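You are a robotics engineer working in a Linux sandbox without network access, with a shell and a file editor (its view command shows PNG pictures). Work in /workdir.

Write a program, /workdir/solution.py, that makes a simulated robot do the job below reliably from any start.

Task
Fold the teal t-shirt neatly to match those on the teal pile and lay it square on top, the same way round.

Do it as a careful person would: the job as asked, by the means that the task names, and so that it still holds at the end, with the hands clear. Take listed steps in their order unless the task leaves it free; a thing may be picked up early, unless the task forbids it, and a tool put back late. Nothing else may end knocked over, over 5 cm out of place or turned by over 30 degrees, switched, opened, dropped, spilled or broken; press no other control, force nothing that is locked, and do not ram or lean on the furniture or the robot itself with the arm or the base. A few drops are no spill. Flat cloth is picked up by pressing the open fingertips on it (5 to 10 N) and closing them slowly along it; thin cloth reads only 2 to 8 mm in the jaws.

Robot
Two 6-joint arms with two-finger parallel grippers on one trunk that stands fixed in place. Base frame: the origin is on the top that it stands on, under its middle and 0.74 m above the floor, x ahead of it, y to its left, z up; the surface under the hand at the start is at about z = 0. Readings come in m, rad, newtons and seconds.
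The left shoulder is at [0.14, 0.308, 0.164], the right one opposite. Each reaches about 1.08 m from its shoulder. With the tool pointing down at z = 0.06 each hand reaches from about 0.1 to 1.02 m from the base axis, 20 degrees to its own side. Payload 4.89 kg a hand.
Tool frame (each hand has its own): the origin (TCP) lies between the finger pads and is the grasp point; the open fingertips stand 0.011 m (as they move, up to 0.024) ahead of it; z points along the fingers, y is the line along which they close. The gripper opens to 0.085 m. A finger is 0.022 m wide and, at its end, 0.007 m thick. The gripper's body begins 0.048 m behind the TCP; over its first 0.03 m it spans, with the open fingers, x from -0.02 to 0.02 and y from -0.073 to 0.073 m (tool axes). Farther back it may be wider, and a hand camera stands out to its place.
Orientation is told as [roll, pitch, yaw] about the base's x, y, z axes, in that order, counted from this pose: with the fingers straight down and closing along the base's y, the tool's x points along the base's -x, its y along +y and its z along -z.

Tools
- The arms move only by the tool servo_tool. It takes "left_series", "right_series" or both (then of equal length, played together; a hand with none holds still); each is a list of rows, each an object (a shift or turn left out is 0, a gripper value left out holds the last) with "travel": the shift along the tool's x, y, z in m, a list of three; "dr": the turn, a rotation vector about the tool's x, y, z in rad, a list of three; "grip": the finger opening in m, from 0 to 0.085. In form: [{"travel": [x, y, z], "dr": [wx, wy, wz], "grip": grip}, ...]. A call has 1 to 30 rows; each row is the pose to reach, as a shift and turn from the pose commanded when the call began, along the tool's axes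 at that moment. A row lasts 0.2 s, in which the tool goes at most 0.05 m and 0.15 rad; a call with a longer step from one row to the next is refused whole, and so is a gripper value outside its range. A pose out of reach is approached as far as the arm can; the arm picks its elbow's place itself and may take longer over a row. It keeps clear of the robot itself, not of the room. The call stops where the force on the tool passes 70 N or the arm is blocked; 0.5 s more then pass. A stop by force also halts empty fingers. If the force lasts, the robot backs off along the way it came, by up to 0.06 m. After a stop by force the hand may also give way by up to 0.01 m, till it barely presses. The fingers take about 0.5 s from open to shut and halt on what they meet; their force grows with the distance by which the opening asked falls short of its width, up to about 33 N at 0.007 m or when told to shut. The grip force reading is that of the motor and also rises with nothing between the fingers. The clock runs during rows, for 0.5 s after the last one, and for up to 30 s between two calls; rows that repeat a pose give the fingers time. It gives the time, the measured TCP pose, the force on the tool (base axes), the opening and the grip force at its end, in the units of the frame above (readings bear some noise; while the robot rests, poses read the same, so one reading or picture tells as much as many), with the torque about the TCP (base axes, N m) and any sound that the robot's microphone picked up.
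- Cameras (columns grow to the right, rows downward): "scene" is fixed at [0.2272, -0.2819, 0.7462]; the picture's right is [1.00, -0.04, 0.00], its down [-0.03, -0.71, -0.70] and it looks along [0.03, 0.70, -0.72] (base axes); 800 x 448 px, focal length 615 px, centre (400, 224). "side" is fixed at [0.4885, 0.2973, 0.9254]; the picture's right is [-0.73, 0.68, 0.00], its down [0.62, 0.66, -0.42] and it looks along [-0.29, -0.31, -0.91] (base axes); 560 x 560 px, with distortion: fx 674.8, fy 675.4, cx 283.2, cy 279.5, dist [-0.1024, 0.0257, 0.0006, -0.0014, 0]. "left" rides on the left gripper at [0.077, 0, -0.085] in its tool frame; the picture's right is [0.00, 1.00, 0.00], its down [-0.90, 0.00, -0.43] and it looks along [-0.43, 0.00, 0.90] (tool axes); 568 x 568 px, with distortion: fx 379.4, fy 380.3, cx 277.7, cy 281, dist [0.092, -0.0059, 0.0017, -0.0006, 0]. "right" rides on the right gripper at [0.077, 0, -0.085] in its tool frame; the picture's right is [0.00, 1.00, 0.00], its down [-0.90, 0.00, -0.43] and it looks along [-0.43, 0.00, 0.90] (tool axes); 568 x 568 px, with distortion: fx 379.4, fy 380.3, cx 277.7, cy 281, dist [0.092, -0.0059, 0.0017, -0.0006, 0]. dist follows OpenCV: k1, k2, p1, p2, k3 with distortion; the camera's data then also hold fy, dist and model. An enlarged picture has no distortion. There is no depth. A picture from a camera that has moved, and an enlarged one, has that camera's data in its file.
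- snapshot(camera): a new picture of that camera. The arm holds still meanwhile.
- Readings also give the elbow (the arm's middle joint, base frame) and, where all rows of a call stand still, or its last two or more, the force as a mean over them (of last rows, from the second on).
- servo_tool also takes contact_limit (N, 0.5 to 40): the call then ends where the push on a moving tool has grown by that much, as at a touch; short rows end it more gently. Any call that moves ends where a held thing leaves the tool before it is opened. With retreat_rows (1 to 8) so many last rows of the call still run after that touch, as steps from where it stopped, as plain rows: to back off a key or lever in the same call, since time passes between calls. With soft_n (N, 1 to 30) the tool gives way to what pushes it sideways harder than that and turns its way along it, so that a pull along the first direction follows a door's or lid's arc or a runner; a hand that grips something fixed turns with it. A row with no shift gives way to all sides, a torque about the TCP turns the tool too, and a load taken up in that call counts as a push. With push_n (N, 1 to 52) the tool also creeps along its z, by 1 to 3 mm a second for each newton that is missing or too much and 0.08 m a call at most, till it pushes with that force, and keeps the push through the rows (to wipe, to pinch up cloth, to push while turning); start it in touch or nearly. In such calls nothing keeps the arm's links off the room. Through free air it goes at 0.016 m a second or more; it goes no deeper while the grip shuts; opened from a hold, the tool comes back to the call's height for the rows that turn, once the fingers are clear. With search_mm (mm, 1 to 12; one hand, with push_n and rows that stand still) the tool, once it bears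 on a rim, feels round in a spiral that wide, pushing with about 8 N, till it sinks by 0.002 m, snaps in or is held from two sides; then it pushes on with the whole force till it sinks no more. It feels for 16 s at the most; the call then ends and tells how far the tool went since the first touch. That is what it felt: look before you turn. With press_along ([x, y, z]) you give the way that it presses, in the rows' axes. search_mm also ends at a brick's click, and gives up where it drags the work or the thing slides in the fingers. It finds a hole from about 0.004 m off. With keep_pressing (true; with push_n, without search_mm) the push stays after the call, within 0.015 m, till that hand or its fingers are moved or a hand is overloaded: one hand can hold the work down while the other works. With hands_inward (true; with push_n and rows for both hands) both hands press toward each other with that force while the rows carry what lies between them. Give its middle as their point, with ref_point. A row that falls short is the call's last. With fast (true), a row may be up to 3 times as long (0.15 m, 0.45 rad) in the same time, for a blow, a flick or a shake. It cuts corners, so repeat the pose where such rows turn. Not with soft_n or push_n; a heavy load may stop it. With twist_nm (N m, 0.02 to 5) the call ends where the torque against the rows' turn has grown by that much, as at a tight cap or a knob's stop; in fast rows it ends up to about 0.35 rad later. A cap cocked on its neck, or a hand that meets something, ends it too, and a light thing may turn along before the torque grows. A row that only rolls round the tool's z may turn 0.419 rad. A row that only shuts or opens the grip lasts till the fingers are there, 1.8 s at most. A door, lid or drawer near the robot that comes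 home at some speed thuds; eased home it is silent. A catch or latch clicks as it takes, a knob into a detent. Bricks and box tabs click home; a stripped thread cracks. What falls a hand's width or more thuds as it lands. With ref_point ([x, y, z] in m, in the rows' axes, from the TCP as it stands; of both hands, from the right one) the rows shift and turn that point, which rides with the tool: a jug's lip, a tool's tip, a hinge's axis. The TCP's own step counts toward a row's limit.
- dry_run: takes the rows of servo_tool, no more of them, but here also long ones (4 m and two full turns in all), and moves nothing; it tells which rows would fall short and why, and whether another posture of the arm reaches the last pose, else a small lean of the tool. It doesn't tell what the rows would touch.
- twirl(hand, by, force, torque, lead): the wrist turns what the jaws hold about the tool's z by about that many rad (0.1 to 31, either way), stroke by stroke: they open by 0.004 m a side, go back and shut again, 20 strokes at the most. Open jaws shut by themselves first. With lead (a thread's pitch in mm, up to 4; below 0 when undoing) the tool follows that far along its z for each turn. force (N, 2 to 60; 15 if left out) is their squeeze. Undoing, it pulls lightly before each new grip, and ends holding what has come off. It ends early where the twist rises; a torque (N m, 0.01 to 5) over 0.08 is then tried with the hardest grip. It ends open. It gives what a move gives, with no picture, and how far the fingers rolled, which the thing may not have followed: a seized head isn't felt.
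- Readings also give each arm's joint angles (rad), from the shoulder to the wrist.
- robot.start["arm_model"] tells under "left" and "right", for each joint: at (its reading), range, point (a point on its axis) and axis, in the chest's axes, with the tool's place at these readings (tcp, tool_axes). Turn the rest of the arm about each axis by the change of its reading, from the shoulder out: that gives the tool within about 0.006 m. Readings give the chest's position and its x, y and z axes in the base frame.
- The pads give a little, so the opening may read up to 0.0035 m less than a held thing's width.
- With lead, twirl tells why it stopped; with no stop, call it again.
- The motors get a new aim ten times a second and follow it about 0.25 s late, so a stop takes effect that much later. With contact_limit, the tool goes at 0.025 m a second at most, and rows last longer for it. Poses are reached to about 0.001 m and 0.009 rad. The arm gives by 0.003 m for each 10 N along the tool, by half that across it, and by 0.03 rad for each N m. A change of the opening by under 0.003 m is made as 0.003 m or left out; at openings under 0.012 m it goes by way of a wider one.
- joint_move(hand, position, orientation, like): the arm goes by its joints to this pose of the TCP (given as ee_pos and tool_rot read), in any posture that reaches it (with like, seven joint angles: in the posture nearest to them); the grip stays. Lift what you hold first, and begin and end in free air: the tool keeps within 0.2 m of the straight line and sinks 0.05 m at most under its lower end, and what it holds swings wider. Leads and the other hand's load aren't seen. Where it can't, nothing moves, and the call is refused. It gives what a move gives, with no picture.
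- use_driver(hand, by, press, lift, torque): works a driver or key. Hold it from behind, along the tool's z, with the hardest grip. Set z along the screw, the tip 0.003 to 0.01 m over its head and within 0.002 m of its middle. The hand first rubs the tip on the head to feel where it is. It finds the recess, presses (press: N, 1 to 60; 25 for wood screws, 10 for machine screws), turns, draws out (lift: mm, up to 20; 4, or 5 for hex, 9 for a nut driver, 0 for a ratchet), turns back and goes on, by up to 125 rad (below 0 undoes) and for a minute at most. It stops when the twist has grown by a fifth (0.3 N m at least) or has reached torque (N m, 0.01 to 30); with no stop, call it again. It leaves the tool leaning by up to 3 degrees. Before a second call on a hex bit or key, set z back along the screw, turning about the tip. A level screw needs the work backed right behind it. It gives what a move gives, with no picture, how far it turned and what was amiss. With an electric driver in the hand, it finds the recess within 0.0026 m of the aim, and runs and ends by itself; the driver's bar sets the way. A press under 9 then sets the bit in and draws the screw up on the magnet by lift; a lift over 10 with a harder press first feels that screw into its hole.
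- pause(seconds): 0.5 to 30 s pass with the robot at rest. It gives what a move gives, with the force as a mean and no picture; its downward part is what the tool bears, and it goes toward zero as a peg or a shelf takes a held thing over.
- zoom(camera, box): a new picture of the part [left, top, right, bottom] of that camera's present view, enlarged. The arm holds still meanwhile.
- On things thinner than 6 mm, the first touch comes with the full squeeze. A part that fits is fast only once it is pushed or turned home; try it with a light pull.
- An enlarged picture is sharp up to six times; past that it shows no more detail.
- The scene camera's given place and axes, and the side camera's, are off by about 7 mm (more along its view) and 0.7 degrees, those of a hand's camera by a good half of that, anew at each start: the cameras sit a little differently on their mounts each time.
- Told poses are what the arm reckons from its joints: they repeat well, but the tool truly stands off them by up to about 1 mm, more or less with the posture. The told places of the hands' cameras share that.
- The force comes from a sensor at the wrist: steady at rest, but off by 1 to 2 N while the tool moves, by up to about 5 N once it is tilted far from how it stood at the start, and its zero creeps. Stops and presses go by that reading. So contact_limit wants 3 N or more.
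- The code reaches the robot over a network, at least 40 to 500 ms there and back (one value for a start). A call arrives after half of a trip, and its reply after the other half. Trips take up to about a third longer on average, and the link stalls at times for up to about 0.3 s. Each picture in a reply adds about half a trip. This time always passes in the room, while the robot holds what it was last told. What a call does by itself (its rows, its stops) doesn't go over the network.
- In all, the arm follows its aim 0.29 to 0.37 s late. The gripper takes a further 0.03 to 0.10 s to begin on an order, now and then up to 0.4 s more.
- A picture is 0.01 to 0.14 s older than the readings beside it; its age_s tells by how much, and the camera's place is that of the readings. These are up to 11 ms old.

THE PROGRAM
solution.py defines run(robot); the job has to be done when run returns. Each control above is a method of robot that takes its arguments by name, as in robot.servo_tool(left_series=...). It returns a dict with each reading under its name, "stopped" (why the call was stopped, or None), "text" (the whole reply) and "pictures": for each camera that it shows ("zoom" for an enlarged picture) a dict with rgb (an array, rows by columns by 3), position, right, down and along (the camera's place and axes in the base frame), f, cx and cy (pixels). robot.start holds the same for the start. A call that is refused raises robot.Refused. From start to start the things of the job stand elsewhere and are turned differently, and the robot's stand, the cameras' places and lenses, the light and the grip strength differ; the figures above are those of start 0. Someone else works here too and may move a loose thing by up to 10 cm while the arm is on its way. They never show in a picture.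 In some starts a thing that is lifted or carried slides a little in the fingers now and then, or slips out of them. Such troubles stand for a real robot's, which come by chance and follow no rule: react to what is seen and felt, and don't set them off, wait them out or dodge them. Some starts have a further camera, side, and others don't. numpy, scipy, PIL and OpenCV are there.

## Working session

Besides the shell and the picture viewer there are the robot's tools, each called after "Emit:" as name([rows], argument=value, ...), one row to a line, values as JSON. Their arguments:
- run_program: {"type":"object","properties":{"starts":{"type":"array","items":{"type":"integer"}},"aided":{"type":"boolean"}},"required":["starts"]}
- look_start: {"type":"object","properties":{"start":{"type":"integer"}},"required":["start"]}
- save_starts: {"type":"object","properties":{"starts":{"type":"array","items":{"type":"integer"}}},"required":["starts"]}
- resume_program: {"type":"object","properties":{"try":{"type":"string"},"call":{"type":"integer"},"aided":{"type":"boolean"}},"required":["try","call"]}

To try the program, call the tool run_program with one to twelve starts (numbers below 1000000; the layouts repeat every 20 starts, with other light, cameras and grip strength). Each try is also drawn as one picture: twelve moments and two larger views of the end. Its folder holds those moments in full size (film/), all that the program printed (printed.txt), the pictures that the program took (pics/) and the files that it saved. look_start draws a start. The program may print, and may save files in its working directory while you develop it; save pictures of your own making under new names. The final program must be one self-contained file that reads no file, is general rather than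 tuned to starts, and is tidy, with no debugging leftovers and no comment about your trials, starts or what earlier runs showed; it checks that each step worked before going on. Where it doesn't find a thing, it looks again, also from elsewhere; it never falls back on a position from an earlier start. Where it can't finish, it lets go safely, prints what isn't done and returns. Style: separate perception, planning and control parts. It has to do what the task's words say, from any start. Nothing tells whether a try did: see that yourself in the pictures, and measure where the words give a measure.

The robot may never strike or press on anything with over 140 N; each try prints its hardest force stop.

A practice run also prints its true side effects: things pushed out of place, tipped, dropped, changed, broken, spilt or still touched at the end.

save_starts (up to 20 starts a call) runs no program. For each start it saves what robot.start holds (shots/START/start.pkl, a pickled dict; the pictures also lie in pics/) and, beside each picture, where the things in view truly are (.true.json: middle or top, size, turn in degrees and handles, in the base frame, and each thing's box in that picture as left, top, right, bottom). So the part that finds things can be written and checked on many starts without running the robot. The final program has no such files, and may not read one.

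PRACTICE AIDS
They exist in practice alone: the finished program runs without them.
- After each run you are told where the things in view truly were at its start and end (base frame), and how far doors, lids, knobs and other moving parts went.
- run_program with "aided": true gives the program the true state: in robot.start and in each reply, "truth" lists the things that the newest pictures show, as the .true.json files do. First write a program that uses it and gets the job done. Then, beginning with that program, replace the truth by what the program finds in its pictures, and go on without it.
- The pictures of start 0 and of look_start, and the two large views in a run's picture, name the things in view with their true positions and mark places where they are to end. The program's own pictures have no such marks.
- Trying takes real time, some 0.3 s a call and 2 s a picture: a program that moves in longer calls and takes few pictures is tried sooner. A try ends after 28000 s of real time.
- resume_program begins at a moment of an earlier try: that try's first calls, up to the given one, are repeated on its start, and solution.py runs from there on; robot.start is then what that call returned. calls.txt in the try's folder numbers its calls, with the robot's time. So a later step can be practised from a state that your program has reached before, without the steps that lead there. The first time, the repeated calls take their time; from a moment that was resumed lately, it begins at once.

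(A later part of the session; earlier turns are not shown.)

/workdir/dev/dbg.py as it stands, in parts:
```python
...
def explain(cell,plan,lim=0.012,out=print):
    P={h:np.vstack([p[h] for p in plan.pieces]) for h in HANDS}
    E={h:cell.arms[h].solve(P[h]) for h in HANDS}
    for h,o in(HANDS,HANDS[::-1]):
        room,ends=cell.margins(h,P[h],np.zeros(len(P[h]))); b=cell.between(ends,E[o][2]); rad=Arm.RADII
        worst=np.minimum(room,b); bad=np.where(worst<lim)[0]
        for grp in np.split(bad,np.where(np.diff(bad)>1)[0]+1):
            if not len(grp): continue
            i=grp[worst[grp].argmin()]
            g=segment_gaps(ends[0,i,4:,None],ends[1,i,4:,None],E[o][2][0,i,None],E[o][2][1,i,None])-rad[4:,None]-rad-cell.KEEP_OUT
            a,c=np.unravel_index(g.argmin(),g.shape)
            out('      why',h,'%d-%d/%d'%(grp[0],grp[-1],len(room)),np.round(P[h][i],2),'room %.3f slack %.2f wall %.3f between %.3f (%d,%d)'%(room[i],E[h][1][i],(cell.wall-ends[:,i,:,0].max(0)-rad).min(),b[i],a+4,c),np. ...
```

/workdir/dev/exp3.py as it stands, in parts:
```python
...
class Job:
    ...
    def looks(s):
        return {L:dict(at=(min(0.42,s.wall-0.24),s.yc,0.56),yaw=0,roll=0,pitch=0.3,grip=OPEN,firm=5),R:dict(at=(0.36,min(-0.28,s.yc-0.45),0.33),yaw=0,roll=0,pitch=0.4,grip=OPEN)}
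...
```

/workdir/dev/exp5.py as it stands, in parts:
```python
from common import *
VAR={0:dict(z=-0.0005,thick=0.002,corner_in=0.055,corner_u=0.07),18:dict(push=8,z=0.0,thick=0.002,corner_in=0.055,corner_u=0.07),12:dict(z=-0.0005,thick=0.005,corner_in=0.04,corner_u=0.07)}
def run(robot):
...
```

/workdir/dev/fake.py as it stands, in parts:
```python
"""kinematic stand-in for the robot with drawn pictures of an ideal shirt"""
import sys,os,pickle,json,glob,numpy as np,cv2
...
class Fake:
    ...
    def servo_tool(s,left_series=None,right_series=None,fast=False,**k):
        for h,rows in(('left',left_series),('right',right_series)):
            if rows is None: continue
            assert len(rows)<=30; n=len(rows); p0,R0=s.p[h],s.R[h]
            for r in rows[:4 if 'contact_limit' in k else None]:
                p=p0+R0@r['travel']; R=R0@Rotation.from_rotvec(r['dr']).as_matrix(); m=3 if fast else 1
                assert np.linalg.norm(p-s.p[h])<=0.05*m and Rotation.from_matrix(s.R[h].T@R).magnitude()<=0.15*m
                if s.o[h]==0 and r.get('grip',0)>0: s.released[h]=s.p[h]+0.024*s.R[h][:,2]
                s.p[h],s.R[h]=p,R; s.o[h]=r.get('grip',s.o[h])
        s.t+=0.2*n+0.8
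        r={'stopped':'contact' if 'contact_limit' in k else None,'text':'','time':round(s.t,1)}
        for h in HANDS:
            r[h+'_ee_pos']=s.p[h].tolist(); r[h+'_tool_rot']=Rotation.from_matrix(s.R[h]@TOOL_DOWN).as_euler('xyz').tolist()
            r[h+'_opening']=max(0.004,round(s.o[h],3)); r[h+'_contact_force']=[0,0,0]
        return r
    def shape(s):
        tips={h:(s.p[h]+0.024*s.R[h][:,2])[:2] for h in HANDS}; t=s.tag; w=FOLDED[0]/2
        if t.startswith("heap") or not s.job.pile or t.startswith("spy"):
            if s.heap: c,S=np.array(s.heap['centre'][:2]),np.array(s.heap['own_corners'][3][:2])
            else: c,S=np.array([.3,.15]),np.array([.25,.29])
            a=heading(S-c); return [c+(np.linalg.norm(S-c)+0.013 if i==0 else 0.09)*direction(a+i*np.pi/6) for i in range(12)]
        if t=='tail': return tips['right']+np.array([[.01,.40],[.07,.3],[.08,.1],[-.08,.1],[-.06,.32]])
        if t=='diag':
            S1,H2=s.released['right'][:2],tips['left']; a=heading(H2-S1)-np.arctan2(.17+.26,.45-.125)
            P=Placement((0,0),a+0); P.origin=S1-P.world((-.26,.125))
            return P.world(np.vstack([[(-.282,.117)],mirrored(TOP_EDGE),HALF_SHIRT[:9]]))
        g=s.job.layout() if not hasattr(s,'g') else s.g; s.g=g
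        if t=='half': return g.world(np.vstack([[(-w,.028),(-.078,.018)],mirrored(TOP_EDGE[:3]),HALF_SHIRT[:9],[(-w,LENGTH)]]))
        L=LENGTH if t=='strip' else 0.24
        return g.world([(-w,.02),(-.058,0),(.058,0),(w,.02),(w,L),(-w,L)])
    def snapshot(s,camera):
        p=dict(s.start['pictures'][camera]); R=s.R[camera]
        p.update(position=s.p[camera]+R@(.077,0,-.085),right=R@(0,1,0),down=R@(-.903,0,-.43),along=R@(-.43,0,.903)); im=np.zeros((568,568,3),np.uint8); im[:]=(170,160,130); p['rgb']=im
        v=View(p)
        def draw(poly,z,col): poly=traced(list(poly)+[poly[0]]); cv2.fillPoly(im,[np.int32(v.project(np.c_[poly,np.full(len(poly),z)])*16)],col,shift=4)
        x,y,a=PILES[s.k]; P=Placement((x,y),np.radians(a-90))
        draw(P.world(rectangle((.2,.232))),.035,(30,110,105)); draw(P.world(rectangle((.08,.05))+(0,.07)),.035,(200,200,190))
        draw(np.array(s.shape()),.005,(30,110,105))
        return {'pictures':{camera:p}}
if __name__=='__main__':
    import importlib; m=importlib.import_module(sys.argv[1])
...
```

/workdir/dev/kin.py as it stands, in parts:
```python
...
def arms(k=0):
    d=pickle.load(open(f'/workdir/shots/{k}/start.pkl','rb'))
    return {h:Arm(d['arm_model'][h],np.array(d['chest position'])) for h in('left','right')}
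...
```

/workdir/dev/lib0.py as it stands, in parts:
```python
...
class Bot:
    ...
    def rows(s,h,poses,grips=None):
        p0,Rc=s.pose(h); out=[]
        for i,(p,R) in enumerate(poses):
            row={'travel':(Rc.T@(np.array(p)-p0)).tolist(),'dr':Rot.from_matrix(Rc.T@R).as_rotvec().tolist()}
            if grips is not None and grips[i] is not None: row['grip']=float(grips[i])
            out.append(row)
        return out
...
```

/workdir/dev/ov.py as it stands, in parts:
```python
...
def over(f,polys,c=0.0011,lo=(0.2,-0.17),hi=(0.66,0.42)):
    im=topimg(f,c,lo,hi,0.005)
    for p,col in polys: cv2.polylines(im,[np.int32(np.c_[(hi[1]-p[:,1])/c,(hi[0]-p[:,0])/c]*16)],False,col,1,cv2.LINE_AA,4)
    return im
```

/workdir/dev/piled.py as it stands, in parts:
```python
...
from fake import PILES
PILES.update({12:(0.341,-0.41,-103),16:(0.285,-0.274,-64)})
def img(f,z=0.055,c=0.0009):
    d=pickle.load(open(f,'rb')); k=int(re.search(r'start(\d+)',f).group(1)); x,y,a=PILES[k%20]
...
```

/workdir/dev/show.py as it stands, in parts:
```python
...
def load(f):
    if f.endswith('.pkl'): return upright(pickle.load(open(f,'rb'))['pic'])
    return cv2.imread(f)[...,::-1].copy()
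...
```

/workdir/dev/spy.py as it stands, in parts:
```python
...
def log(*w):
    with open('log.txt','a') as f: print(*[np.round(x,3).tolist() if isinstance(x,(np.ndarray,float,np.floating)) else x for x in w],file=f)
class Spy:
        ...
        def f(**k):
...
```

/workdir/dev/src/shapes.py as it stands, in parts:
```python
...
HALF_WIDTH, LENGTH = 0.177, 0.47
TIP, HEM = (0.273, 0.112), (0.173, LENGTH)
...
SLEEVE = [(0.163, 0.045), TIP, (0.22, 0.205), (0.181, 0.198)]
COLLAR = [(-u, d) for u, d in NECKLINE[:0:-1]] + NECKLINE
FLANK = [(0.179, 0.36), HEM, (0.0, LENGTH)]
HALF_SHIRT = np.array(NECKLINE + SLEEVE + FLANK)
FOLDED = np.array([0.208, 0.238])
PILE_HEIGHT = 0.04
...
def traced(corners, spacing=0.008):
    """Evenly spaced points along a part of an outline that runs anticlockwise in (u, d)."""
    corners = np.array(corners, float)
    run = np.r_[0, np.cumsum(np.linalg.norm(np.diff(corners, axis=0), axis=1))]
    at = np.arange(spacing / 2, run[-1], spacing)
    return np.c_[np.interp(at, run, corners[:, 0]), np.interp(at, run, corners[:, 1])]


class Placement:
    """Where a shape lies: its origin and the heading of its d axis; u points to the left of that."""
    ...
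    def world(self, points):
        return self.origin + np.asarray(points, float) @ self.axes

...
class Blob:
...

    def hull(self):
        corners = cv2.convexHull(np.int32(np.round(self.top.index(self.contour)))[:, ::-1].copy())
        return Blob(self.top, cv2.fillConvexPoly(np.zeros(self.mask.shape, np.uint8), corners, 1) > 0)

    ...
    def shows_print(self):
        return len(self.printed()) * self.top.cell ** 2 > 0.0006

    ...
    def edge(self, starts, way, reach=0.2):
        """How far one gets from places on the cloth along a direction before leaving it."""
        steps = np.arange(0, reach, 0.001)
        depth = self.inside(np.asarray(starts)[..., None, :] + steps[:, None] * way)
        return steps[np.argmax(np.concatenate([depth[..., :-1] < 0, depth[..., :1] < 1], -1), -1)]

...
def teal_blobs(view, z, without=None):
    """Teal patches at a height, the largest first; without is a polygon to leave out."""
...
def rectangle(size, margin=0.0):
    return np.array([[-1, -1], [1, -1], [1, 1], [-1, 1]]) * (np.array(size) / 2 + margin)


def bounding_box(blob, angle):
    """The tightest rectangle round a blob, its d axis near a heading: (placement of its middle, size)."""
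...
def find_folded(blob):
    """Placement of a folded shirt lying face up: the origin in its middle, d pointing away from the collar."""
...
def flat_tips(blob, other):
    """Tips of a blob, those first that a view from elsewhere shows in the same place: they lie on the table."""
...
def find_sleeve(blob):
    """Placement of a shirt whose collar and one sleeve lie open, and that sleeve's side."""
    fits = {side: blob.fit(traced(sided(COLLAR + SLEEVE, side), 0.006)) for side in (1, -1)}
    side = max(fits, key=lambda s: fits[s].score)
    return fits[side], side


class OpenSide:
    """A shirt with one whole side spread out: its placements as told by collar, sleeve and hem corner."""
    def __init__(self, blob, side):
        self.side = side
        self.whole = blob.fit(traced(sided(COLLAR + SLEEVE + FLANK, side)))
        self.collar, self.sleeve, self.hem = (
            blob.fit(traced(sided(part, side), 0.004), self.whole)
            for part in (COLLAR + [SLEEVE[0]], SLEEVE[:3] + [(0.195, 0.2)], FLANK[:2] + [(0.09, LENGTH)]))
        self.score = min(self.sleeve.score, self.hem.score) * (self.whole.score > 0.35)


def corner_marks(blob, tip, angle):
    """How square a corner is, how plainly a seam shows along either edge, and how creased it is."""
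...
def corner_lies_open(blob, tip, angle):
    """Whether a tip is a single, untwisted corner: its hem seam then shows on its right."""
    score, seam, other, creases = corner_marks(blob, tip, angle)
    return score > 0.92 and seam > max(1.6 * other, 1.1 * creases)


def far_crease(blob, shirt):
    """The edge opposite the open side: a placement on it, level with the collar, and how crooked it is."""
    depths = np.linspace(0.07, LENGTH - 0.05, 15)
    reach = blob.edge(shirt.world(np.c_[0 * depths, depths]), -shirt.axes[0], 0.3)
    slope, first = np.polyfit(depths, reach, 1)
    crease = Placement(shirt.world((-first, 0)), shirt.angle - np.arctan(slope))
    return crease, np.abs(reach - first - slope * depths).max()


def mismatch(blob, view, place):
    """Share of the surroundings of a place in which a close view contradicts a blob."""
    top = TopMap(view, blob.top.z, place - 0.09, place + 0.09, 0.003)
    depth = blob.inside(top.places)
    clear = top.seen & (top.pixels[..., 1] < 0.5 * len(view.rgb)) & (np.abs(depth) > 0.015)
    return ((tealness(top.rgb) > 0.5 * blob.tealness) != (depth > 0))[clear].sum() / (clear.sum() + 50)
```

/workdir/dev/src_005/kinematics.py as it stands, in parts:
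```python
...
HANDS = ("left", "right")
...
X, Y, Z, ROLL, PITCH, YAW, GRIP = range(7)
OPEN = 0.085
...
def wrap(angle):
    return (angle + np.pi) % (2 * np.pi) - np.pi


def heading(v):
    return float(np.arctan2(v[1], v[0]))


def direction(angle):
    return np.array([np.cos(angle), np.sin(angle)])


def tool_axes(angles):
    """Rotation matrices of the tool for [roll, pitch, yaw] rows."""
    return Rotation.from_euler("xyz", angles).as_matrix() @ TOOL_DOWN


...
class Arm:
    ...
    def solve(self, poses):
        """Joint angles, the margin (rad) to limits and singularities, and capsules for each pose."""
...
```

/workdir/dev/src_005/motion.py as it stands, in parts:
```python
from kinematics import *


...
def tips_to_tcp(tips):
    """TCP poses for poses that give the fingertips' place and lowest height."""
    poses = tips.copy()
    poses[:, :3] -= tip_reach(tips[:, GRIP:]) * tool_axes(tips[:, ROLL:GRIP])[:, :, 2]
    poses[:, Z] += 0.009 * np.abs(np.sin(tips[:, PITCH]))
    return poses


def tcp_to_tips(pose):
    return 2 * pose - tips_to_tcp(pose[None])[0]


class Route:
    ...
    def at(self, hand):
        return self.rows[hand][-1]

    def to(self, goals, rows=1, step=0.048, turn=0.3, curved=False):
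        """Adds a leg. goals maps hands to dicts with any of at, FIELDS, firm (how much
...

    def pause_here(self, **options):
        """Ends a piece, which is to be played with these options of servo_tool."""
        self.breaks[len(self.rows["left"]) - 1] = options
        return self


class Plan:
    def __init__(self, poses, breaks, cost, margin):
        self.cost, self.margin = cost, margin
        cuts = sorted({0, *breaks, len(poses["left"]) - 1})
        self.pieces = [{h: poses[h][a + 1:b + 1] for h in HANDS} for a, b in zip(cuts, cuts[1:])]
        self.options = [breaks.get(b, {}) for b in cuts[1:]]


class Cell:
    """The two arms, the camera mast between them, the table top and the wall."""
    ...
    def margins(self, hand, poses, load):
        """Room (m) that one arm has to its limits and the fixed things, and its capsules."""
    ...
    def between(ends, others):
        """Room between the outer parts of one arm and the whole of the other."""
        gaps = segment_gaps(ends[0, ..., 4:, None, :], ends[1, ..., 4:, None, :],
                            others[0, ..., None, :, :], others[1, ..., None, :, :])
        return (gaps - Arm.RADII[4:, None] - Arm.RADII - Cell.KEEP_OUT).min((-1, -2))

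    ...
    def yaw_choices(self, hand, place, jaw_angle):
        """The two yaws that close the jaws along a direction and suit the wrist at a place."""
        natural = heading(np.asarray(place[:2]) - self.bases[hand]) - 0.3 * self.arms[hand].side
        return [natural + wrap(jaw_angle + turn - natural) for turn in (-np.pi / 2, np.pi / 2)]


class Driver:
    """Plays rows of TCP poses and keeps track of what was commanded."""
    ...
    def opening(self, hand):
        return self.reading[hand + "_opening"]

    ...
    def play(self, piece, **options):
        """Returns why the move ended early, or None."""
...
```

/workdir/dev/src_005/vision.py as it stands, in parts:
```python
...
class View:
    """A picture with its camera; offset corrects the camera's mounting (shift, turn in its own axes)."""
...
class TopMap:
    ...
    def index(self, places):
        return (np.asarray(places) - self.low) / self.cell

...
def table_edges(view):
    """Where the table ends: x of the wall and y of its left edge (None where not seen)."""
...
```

View /workdir/dev/v.png

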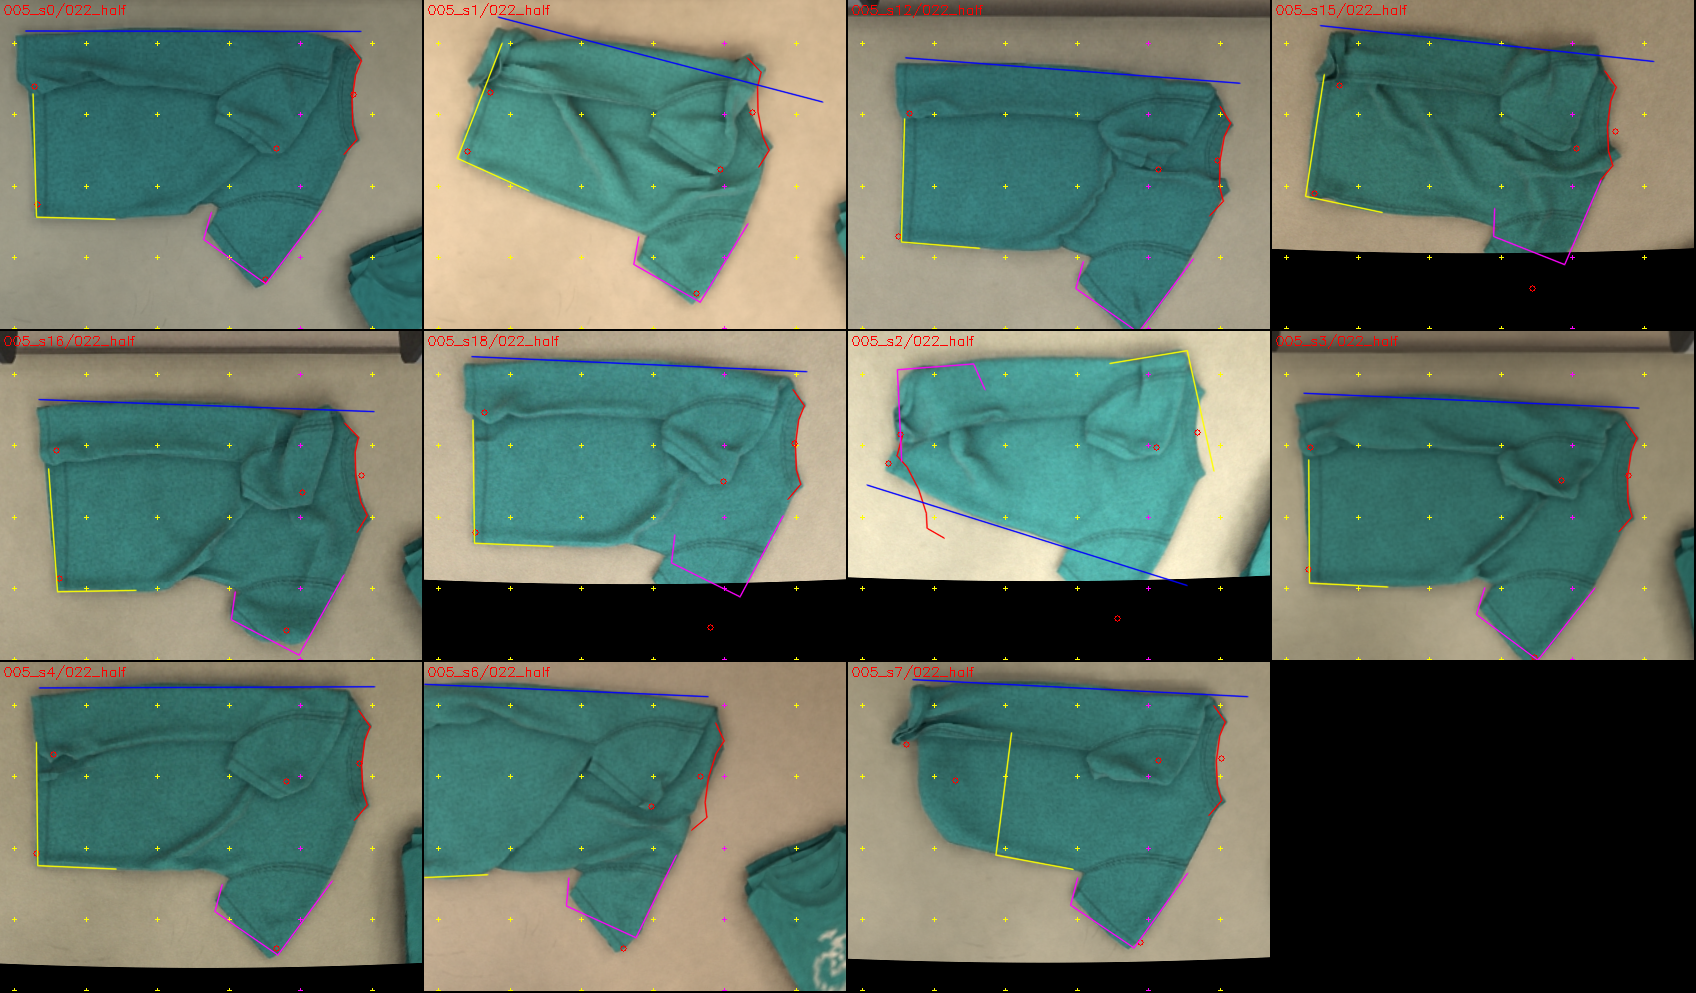

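```bash
cd /workdir/dev/src
python - <<'E'
s=open('shapes.py').read()
s=s.replace("SLEEVE[:3] + [(0.195, 0.2)]","[(0.195, 0.065), TIP, (0.226, 0.195)]")
s=s.replace('''        self.score = min(self.sleeve.score, self.hem.score) * (self.whole.score > 0.35)
''','''        self.span = np.linalg.norm(self.sleeve.world(np.multiply(TIP, (side, 1)))
                                   - self.hem.world(np.multiply(HEM, (side, 1))))
        self.found = (self.whole.score > 0.38 and min(self.sleeve.score, self.hem.score) > 0.7
                      and 0.3 < self.span < 0.41)
''')
open('shapes.py','w').write(s)

s=open('motion.py').read()
s=s.replace('''    def pause_here(self, **options):
        """Ends a piece, which is to be played with these options of servo_tool."""
        self.breaks[len(self.rows["left"]) - 1] = options
        return self


class Plan:
    def __init__(self, poses, breaks, cost, margin):
        self.cost, self.margin = cost, margin
        cuts = sorted({0, *breaks, len(poses["left"]) - 1})
        self.pieces = [{h: poses[h][a + 1:b + 1] for h in HANDS} for a, b in zip(cuts, cuts[1:])]
        self.options = [breaks.get(b, {}) for b in cuts[1:]]
''','''    def pause_here(self, watch=(), **options):
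        """Ends a piece, which is to be played with these options of servo_tool;
        watch names the hands that are then about to pinch."""
        self.breaks[len(self.rows["left"]) - 1] = options, tuple(watch)
        return self


Piece = namedtuple("Piece", "poses options watch")


class Plan:
    def __init__(self, poses, breaks, cost, margin):
        self.cost, self.margin = cost, margin
        cuts = sorted({0, *breaks, len(poses["left"]) - 1})
        self.pieces = [Piece({h: poses[h][a + 1:b + 1] for h in HANDS}, *breaks.get(b, ({}, ())))
                       for a, b in zip(cuts, cuts[1:])]
''').replace("from kinematics import *","from kinematics import *\nfrom collections import namedtuple")
open('motion.py','w').write(s)
E
cat > moves.py <<'E'
from motion import *
from shapes import *

LEFT, RIGHT = HANDS
TUNE = dict(sleeve=(0.24, 0.118), turn=(0.35, 0.75, 0.1), drag=0.04, brush=0.03, arc=0.85, bulge=0.008, corner_in=0.055, corner_u=0.07,
            hem_u=0.03, rows=6, hem_short=0.06, mu=0.35, drift=0.0, tilt=0.0, spread=0.0, unpleat=1.0, extra=0.0, hem_spread=0.0,
            ahead=0.018, late=0.0, apart=0.002, spy=False, low=0.016, thick=0.002, watch=True, pat=0)

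# anchor: where the inner finger holds the cloth still; angle: heading from there to the outer finger
Grasp = namedtuple("Grasp", "anchor angle opening surface", defaults=(0.05, 0.0))


def sag(height, length):
    """By how much cloth that is dragged from a height falls short of its flat length."""
    friction = TUNE["mu"]
    if height >= length:
        return length
    lifted = np.sqrt((1 + friction ** 2) * height ** 2 + 2 * friction * height * length) - friction * height
    scale = friction * (length - lifted)
    return lifted - scale * np.arcsinh(lifted / scale)


class Moves(Route):
    """The things that the hands do with cloth, as legs of a route."""

    HOVER = 0.11
    PRESS = 8.0

    def lean(self, hand, toward, amount, yaw=None):
        """Roll that points the fingers toward a heading."""
        return amount * np.sin(toward - (self.at(hand)[YAW] if yaw is None else yaw))

    def travel(self, goals, first=None):
        """Through free air; first names a hand that goes ahead of the other."""
        low = [h for h in goals if self.at(h)[Z] < self.HOVER - 0.01 and "at" in goals[h]]
        if low:
            self.to({h: dict(z=self.HOVER, firm=1) for h in low}, step=0.06)
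        for part in ([first], HANDS) if first in goals and len(goals) > 1 else (HANDS,):
            self.to({h: goals[h] for h in part if h in goals}, step=0.11, turn=0.36, curved=True)
        return self

    def pinch(self, grasps, yaws, idle=None, first=None):
        """Presses the fingertips on the cloth; the outer finger sweeps along it to the inner one."""
        def poses(share, lift):
            goals = {}
            for hand, grasp in grasps.items():
                width = grasp.opening * (1 - share)
                goals[hand] = dict(at=(*(grasp.anchor + width / 2 * direction(grasp.angle)), grasp.surface + TUNE["thick"] / 2 + lift),
                                   roll=self.lean(hand, grasp.angle, -TUNE["thick"] / max(width, 0.025), yaws[hand]),
                                   yaw=yaws[hand], pitch=0, grip=width if width > 0.012 else 0, firm=2)
            return goals

        self.travel({**(idle or {}), **poses(0, self.HOVER)}, first)
        self.to(poses(0, 0.03), rows=2).to(poses(0, 0.025)).to(poses(0, 0.004)).pause_here(watch=grasps)
        self.to(poses(0, 0), rows=4)
        for share in np.linspace(0, 1, TUNE["rows"] + 1)[1:]:
            self.to(poses(share, 0))
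        self.to(poses(1, 0.0002)).pause_here(push_n=self.PRESS)
        return self.to(poses(1, 0.002)).to(poses(1, 0.012))

    def let_go(self, hands, away):
        """Opens so that the held edge falls toward a heading, and strokes it down."""
        way = np.r_[direction(away), 0]
        self.to({h: dict(at=self.at(h)[:3] + 0.02 * way + (0, 0, 0.003), grip=0.04, load=0,
                         roll=0.3 * self.at(h)[ROLL]) for h in hands}, rows=2)
        self.to({h: dict(at=self.at(h)[:3] + 0.003 * way) for h in hands})
        self.to({h: dict(at=self.at(h)[:3] + TUNE["brush"] * way + (0, 0, 0.004), roll=0) for h in hands}, rows=2)
        return self.to({h: dict(z=self.at(h)[Z] + 0.05) for h in hands}, rows=2)

    def drag(self, ends, lengths, way, heights, lag, surface=0.0, leans=(0.0, 0.45), rows=11, drift=0.0):
        """Lowers hanging cloth along a heading. Laid flat, it would have the hands at ends; it touches
        down lag short of that and drift to the right. heights gives each hand's first and last height."""
        for share in np.linspace(0, 1, rows + 1)[1:]:
            goals, aside = {}, drift * max(1 - share / 0.4, 0) * direction(way - np.pi / 2)
            for hand, (top, bottom) in heights.items():
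                z = bottom + (top - bottom) * (1 - share) ** 1.3
                short = sag(z, lengths[hand]) + lag * (1 - share)
                goals[hand] = dict(at=(*(ends[hand] - short * direction(way) + aside), surface + z),
                                   roll=self.lean(hand, way, np.interp(share, (0, 1), leans)), load=z * (share < 0.5))
            self.to(goals, step=0.07)
        return self

    def fold(self, ends, toward, height, rows, lean):
        """Swings held edges over to their ends; toward is the heading from there to the crease."""
        starts = {h: self.at(h)[:3].copy() for h in ends}
        for angle in np.linspace(0, np.pi, rows + 1)[1:]:
            share, goals = (1 - np.cos(angle)) / 2, {}
            for hand, end in ends.items():
                span = np.r_[end, height] - starts[hand]
                arch = TUNE["arc"] * max(np.linalg.norm(span[:2]) / 2 - 0.01, 0) * np.sin(angle)
                goals[hand] = dict(at=starts[hand] + share * span + (0, 0, arch),
                                   roll=self.lean(hand, toward, lean * angle / np.pi))
            self.to(goals, step=0.07)
        return self
E
cat > planner.py <<'E'
from moves import *
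import itertools


class Setback(Exception):
    """A step cannot be done, or did not go as planned."""


def note(*words):
    pass


class Planner:
    """Turns what was seen into plans that begin where the hands are."""

    CAMERA = np.array([0.077, 0.0, -0.096])
    CAMERA_AXES = np.array([[0.0, 1.0, 0.0], [-0.903, 0.0, -0.43], [-0.43, 0.0, 0.903]]).T
    LEFT_PARKS = [dict(at=(0.36, 0.62, 0.40), yaw=-1.3, pitch=-0.8), dict(at=(0.5, 0.47, 0.55), yaw=0, pitch=-0.5),
                  dict(at=(0.0, 0.85, 0.45), yaw=1.8, pitch=-0.3)]

    def __init__(self, cell, poses):
        self.cell, self.poses, self.wall, self.pile = cell, poses, cell.wall, None

    def choose(self, build, *choices, enough=0.0):
        """The cheapest plan over all combinations of choices; one that costs less than enough ends the search."""
        best = None
        for choice in itertools.product(*choices):
            plan = self.cell.plan(build(Moves(self.cell, self.poses), *choice))
            plan.choice = choice
            if best is None or plan.cost < best.cost:
                best = plan
            if best.cost < enough:
                break
        note("plan", build.__name__, best, best.choice, self.cell)
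        if best.margin < -0.005:
            raise Setback("the arms have no room")
        return best

    # Where things go

    def free_from(self, x):
        """The least y at which cloth that lies beyond an x stays clear of the pile."""
        outline = self.pile.world(traced([*rectangle(FOLDED, 0.03), -FOLDED / 2 - 0.03]))
        return outline[outline[:, X] > x, Y].max(initial=-0.3)

    def layout(self):
        """Where the shirt is to lie face down: collar to the right, one crease near the wall, clear of the pile."""
        shirt = Placement((min(self.wall - 0.065, 0.62) - FOLDED[0] / 2, -0.12), np.pi / 2)
        while (np.abs(self.pile.local(shirt.world(traced(HALF_SHIRT)))) < FOLDED / 2 + 0.02).all(1).any():
            shirt = Placement(shirt.origin + (0, 0.005), shirt.angle)
        return shirt

    # Looking

    def viewpoint(self, hand, region, other=None, yaws=(0, -0.35, 0.35, -0.7, 0.7), shift=(0, 0)):
        """Goal from which a hand's camera best sees places on the table; other is the other hand's goal."""
        middle = np.r_[(region.min(0) + region.max(0)) / 2, 0]
        grid = np.array(list(itertools.product(np.arange(-3, 4) * 0.04, np.arange(0.36, 0.72, 0.05),
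                                               np.arange(-3, 7) * 0.1, yaws)))
        back, height, pitch, yaw = grid.T
        cameras = middle + np.c_[shift[X] - back, np.full_like(back, shift[Y]), height]
        axes = tool_axes(np.c_[0 * yaw, pitch, yaw])
        tips = np.c_[cameras - axes @ self.CAMERA, 0 * yaw, pitch, yaw, np.full_like(yaw, OPEN)]
        local = (np.c_[region, np.zeros(len(region))] - cameras[:, None]) @ (axes @ self.CAMERA_AXES)
        across, down = local[..., 0] / local[..., 2], local[..., 1] / local[..., 2]
        beyond = np.max([np.abs(across) - 0.66, -0.66 - down, down - 0.1, 0 * down], axis=(0, 2))
        room, ends = self.cell.margins(hand, tips_to_tcp(tips), np.zeros(len(tips)))
        if other is not None:
            others = self.cell.arms[HANDS[hand == LEFT]].solve(tips_to_tcp(np.array([other])))[2]
            room = np.minimum(room, np.minimum(self.cell.between(ends, others), self.cell.between(others, ends)))
        cost = 30 * beyond + 6 * (back / height) ** 2 + 2 * height + 0.3 * yaw ** 2 + 300 * np.maximum(0.03 - room, 0)
        best = tips[cost.argmin()]
        return dict(at=best, firm=60, load=0)

    def look(self, shirt_region, pile_region, shift=(0, 0)):
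        """The left camera goes over the shirt, the right one over the pile."""
        left = self.viewpoint(LEFT, shirt_region, shift=shift)
        goals = {LEFT: left, RIGHT: self.viewpoint(RIGHT, pile_region, left["at"])}

        def look(moves, first):
            return moves.travel(goals, first).to({})

        return self.choose(look, (None, LEFT, RIGHT))

    # Unfolding

    def trail(self, moves, y, yaw):
        """The right hand hangs the shirt at a y and trails its lowest corner onto the table."""
        x = min(self.wall - 0.2, 0.46)
        moves.to({RIGHT: dict(at=(x, y - 0.1, 0.45), yaw=(moves.at(RIGHT)[YAW] + yaw) / 2, pitch=-0.3),
                  LEFT: dict(at=(0.40, 0.66, 0.42), yaw=0, pitch=-0.2, firm=1)}, step=0.09, curved=True)
        moves.to({RIGHT: dict(at=(x, y, 0.62), yaw=yaw, pitch=-0.7)}, step=0.06).to({}, rows=2)
        moves.to({RIGHT: dict(at=(x, y - 0.12, 0.50))}, rows=4)
        view = self.viewpoint(LEFT, (x, y - 0.05) + rectangle((0.22, 0.3)), yaws=(-0.4,))
        return moves.to({RIGHT: dict(at=(x, y - 0.38, 0.36), pitch=-0.4), LEFT: view}, rows=7, step=0.08).to({})

    def hang(self, tip, angle, surface=0.0):
        """The right hand picks the shirt up by a tip that points along a heading, and trails it."""
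        across = angle + np.pi / 2
        grasp = Grasp(tip - 0.027 * direction(angle) - 0.025 * direction(across), across, 0.05, surface)

        def hang(moves, y, yaw, park):
            moves.surcharge = 60 * (0.3 - y) + 2 * abs(yaw - 1.5)
            moves.pinch({RIGHT: grasp}, {RIGHT: yaw}, {LEFT: {**park, "roll": 0, "firm": 1}}, LEFT).pause_here()
            moves.to({RIGHT: dict(at=(*(moves.at(RIGHT)[:2] + (0.44, 0.1)) / 2, 0.2))}, step=0.07)
            return self.trail(moves, y, TUNE["turn"][0])

        return self.choose(hang, (0.28, 0.2, 0.12), self.cell.yaw_choices(RIGHT, tip, across), self.LEFT_PARKS)

    def hang_again(self, yaw):
        def again(moves, y):
            moves.surcharge = 60 * (0.3 - y)
            return self.trail(moves, y, yaw)

        return self.choose(again, (0.28, 0.2, 0.12))

    def diagonal(self):
        """The x at which the line between the hands is laid down, and the right hand's y."""
        x = min(self.wall - 0.05, 0.64)
        return x, max(self.free_from(x - 0.24) - 0.1, self.free_from(x - 0.1), -0.2)

    def take_tail(self, tip, angle):
        """The left hand takes the trailing corner, and both hands hold the shirt up, still slack."""
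        grasp, held = Grasp(tip - 0.03 * direction(angle), angle), tcp_to_tips(self.poses[RIGHT])
        span = np.clip(np.hypot(np.linalg.norm(grasp.anchor - held[:2]), held[Z]), 0.3, 0.5)
        note("span", span)
        x, y = self.diagonal()

        def take(moves, yaw):
            moves.surcharge = 5 * abs(yaw - angle + np.pi / 2 + 0.5)
            moves.pinch({LEFT: grasp}, {LEFT: yaw}).to({LEFT: dict(z=0.12)}, step=0.06)
            return moves.to({LEFT: dict(at=(x - 0.25, y + span, 0.4), yaw=yaw + wrap(np.pi / 2 - angle), pitch=0),
                             RIGHT: dict(at=(x - 0.25, y, 0.4), pitch=-0.4, yaw=0.7)}, step=0.06)

        return self.choose(take, self.cell.yaw_choices(LEFT, tip, angle))

    def lay_diagonal(self):
        """Lays the taut shirt out, doubled along the line between the hands; the right one lets go and looks."""
        x, y = self.diagonal()

        def lay(moves):
            moves.to({h: dict(at=(x - 0.35, moves.at(h)[Y], 0.34), load=0.3) for h in HANDS}, rows=4).to({})
            moves.to({h: dict(at=(x, moves.at(h)[Y], 0.02), pitch=-0.2, load=0) for h in HANDS}, rows=10)
            moves.let_go([RIGHT], -np.pi / 2)
            region = np.array([(x, y), (x - 0.3, y + 0.08), (x - 0.38, y + 0.35), (x - 0.1, y + 0.45)])
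            return moves.travel({RIGHT: self.viewpoint(RIGHT, region, moves.at(LEFT))}).to({})

        return self.choose(lay)

    def put_down(self, hand):
        """One hand lays what it holds on the free part of the table, the held part to the left."""
        x, other = min(self.wall - 0.2, 0.46), HANDS[hand == LEFT]
        y = max(self.free_from(x - 0.12) + 0.08, 0.0)

        def down(moves, yaw, park):
            moves.to({other: dict(grip=OPEN, load=0)}, rows=2).travel({other: {**park, "roll": 0, "firm": 1}})
            moves.to({hand: dict(z=max(moves.at(hand)[Z], 0.3), roll=0, load=0, firm=1)}, step=0.06)
            moves.to({hand: dict(at=(x, y, 0.52), yaw=yaw, pitch=-0.4)}, step=0.06, curved=True).to({}, rows=2)
            moves.to({hand: dict(at=(x, y + 0.12, 0.16))}, step=0.06)
            moves.to({hand: dict(at=(x, y + 0.3, 0.016), pitch=0)}, rows=5)
            return moves.let_go([hand], np.pi / 2)

        parks = self.LEFT_PARKS if hand == RIGHT else [dict(at=(0.35, -0.45, 0.45), yaw=0, pitch=0)]
        return self.choose(down, (0.35, 0.0, 0.8), parks)

    def open_hands(self):
        def release(moves):
            moves.to({h: dict(grip=0.05) for h in HANDS}, rows=3)
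            return moves.to({h: dict(z=max(moves.at(h)[Z], Moves.HOVER), roll=0) for h in HANDS})

        return self.choose(release)

    # Folding

    def lay_and_fold_side(self, by_sleeve, by_hem, side):
        """Hangs the shirt by one side, lays it toward the wall and folds that side over.
        by_hem is None where the left hand already holds the hem corner."""
        sleeve, hem = np.array(TUNE["sleeve"]), np.array(HEM) - ((0.03, 0.02) if by_hem else (0.021, 0.021))
        anchors = {LEFT: hem, RIGHT: sleeve}
        grasps = {h: Grasp(shirt.world(anchors[h] * (side, 1)), shirt.angle + side * np.pi / 2)
                  for h, shirt in zip(HANDS, (by_hem, by_sleeve)) if shirt}
        goal = self.layout()
        ends = {h: goal.world(anchors[h] * (-1, 1)) for h in HANDS}
        ends[LEFT][Y] += TUNE["spread"]
        lengths = {LEFT: hem[0] + HALF_WIDTH, RIGHT: sleeve[0] + TIP[0]}
        rise, top = sleeve[0] - hem[0], lengths[RIGHT] + 0.03
        heights = {LEFT: (top - rise + TUNE["tilt"], 0.12), RIGHT: (top, 0.12 + rise)}
        crease = goal.origin[X] + FOLDED[0] / 2
        facing = np.pi if side > 0 else 0.0

        def lay(moves, lag, right_yaw, left_yaw):
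            moves.surcharge = 300 * (TUNE["drag"] - lag)
            yaws = {LEFT: left_yaw, RIGHT: right_yaw}
            moves.pinch(grasps, yaws, {LEFT: dict(roll=moves.lean(LEFT, -np.pi / 2, 0.4))})
            yaws = {h: moves.at(h)[YAW] + wrap(facing - (grasps[h].angle if h in grasps else np.pi / 2)) for h in HANDS}
            starts = {h: np.r_[ends[h] - (lengths[h] + lag, TUNE["drift"]), heights[h][0]] for h in HANDS}
            moves.to({h: dict(z=0.08, pitch=0) for h in HANDS}, rows=2).pause_here()
            moves.to({h: dict(at=(0.38, starts[h][Y], starts[h][Z] - 0.1), yaw=yaws[h], roll=0) for h in HANDS}, step=0.07, turn=0.2)
            moves.to({h: dict(at=(0.34, *starts[h][1:] + (0, 0.02)), load=lengths[h]) for h in HANDS}, rows=3)
            moves.to({h: dict(at=starts[h] + (0.02, 0, 0.01)) for h in HANDS}, step=0.04)
            moves.to({h: dict(at=starts[h]) for h in HANDS}, rows=2).pause_here()
            moves.drag(ends, lengths, 0.0, heights, lag, drift=TUNE["drift"])
            flaps = {h: goal.origin[X] + anchors[h][0] - crease - TUNE["bulge"] for h in HANDS}
            for share, arch in ((0.5, 0.9), (0.85, 0.55), (1, 0)):
                moves.to({h: dict(at=(crease - share * flaps[h], ends[h][Y], 0.012 + arch * flaps[h])) for h in HANDS}, rows=2, step=0.06)
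            return moves.to({}).pause_here().let_go(HANDS, np.pi)

        return self.choose(lay, (TUNE["drag"], 0.02, 0.0),
                           *(self.cell.yaw_choices(h, *grasps[h][:2]) if h in grasps else [None] for h in (RIGHT, LEFT)))

    def fold_near_side(self, shirt, crease):
        """Pulls the open side straight and folds it over, parallel to the far crease."""
        sleeve, hem = np.array(TUNE["sleeve"]), np.array(HEM) - (0.03, 0.02)
        anchors = {LEFT: shirt.hem.world(hem), RIGHT: shirt.sleeve.world(sleeve)}
        collar = crease.local(shirt.collar.origin)
        width = 0.8 * FOLDED[0] + 0.4 * collar[0]
        straight = {h: crease.local(anchors[h]) for h in HANDS}
        flat = np.array([collar[0], straight[LEFT][1] - hem[1]]) + sleeve
        straight[RIGHT] += TUNE["unpleat"] * (flat - straight[RIGHT]) - (0, TUNE["extra"])
        note("unpleat", flat - crease.local(anchors[RIGHT]), "width", width)
        ends = {h: crease.world((2 * width - straight[h][0] + TUNE["bulge"], straight[h][1])) for h in HANDS}
        outward = crease.angle + np.pi / 2

        def fold(moves, lean, left, right):
            moves.surcharge = 50 * (0.45 - lean)
            moves.pinch({h: Grasp(anchors[h], outward) for h in HANDS}, {LEFT: left, RIGHT: right})
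            moves.to({h: dict(at=(*crease.world(straight[h]), 0.02)) for h in HANDS}, step=0.015)
            return moves.fold(ends, outward, 0.014, 7, lean).to({}).pause_here().let_go(HANDS, outward + np.pi)

        return self.choose(fold, (0.45, 0.25, 0.1), *(self.cell.yaw_choices(h, anchors[h], outward) for h in HANDS))

    def fold_hem(self, box, size, corners):
        """Folds the hem up to just short of the collar; corners are the hem's, in the box's axes."""
        anchors = [corner - (np.sign(corner[0]) * TUNE["hem_u"], 0.03) for corner in corners]

        def fold(moves, skew, lean, order, left, right):
            moves.surcharge = 50 * (0.45 - lean) + 40 * skew
            places = dict(zip(HANDS, anchors[::order]))
            grasps = {h: Grasp(box.world(places[h]), box.angle + (h == RIGHT) * skew * np.sign(places[h][0])) for h in HANDS}
            moves.pinch(grasps, {h: self.cell.yaw_choices(h, *grasps[h][:2])[i] for h, i in zip(HANDS, (left, right))})
            ends = {h: box.world((places[h][0] + np.sign(places[h][0]) * TUNE["hem_spread"], TUNE["hem_short"] - size[1] / 2)) for h in HANDS}
            return moves.fold(ends, box.angle, 0.022, 12, lean).to({}).pause_here().let_go(HANDS, box.angle + np.pi)

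        return self.choose(fold, (0, 0.4, 0.8), (0.45, 0.2), (1, -1), (0, 1), (0, 1), enough=35)

    def lay_on_pile(self, box, size, edge, face_up=False, surface=0.0):
        """Takes the packet by its collar end, which lies edge from its middle, and lays it face up on the pile."""
        pile, outward, forward = self.pile, box.angle + np.pi, wrap(self.pile.angle + np.pi)
        flip = 1 if face_up else -1
        turn = wrap((forward if face_up else pile.angle) - outward)
        length = size[1] / 2 + edge - TUNE["corner_in"]
        top = length + 0.015

        def lay(moves, late, lean, left, right):
            moves.surcharge = 1500 * late + 20 * (lean - 0.4)
            anchors = {h: np.array([side * flip * TUNE["corner_u"], TUNE["corner_in"] - edge]) for h, side in zip(HANDS, (-1, 1))}
            grasps = {h: Grasp(box.world(anchors[h]), outward, TUNE["corner_in"] + 0.018, surface) for h in HANDS}
            yaws = {h: self.cell.yaw_choices(h, grasps[h].anchor, outward)[i] for h, i in zip(HANDS, (left, right))}
            moves.pinch(grasps, yaws)
            apart = {h: anchors[h] + (np.sign(anchors[h][0]) * TUNE["apart"], 0) for h in HANDS}
            for z in np.array([0.25, 0.5, 0.75, 1.0]) * (top + 0.02):
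                moves.to({h: dict(at=(*box.world(apart[h] + (0, 0.8 * sag(z, length))), surface + z), roll=0) for h in HANDS}, rows=2)
                if z < 0.07:
                    moves.pause_here()
            ends = {h: pile.world(apart[h] * (flip, 1) - (0, TUNE["ahead"])) for h in HANDS}
            first = np.mean([moves.at(h)[:2] for h in HANDS], 0)
            last = np.mean([ends[h] for h in HANDS], 0) - (length - late) * direction(forward)
            bend = (first + last) / 2 + (0.1, 0)
            for share in np.linspace(0, 1, 15)[1:]:
                eased = (1 - np.cos(np.pi * share)) / 2
                middle = (1 - eased) ** 2 * first + 2 * eased * (1 - eased) * bend + eased ** 2 * last
                turned = turn * min(1.25 * eased, 1)
                frame = Placement(middle, box.angle + turned)
                moves.to({h: dict(at=(*frame.world((apart[h][0], 0)), PILE_HEIGHT + top + 0.02 * np.sin(np.pi * share)),
                                  yaw=yaws[h] + turned, load=length,
                                  roll=moves.lean(h, pile.angle - turn + turned, lean * eased, yaws[h] + turned)) for h in HANDS}, step=0.08)
            moves.to({}).pause_here()
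            moves.drag(ends, dict.fromkeys(HANDS, length), forward, dict.fromkeys(HANDS, (top, TUNE["low"])), -late,
                       PILE_HEIGHT, (-lean, -0.45), 9)
            return moves.to({}).pause_here().let_go(HANDS, forward)

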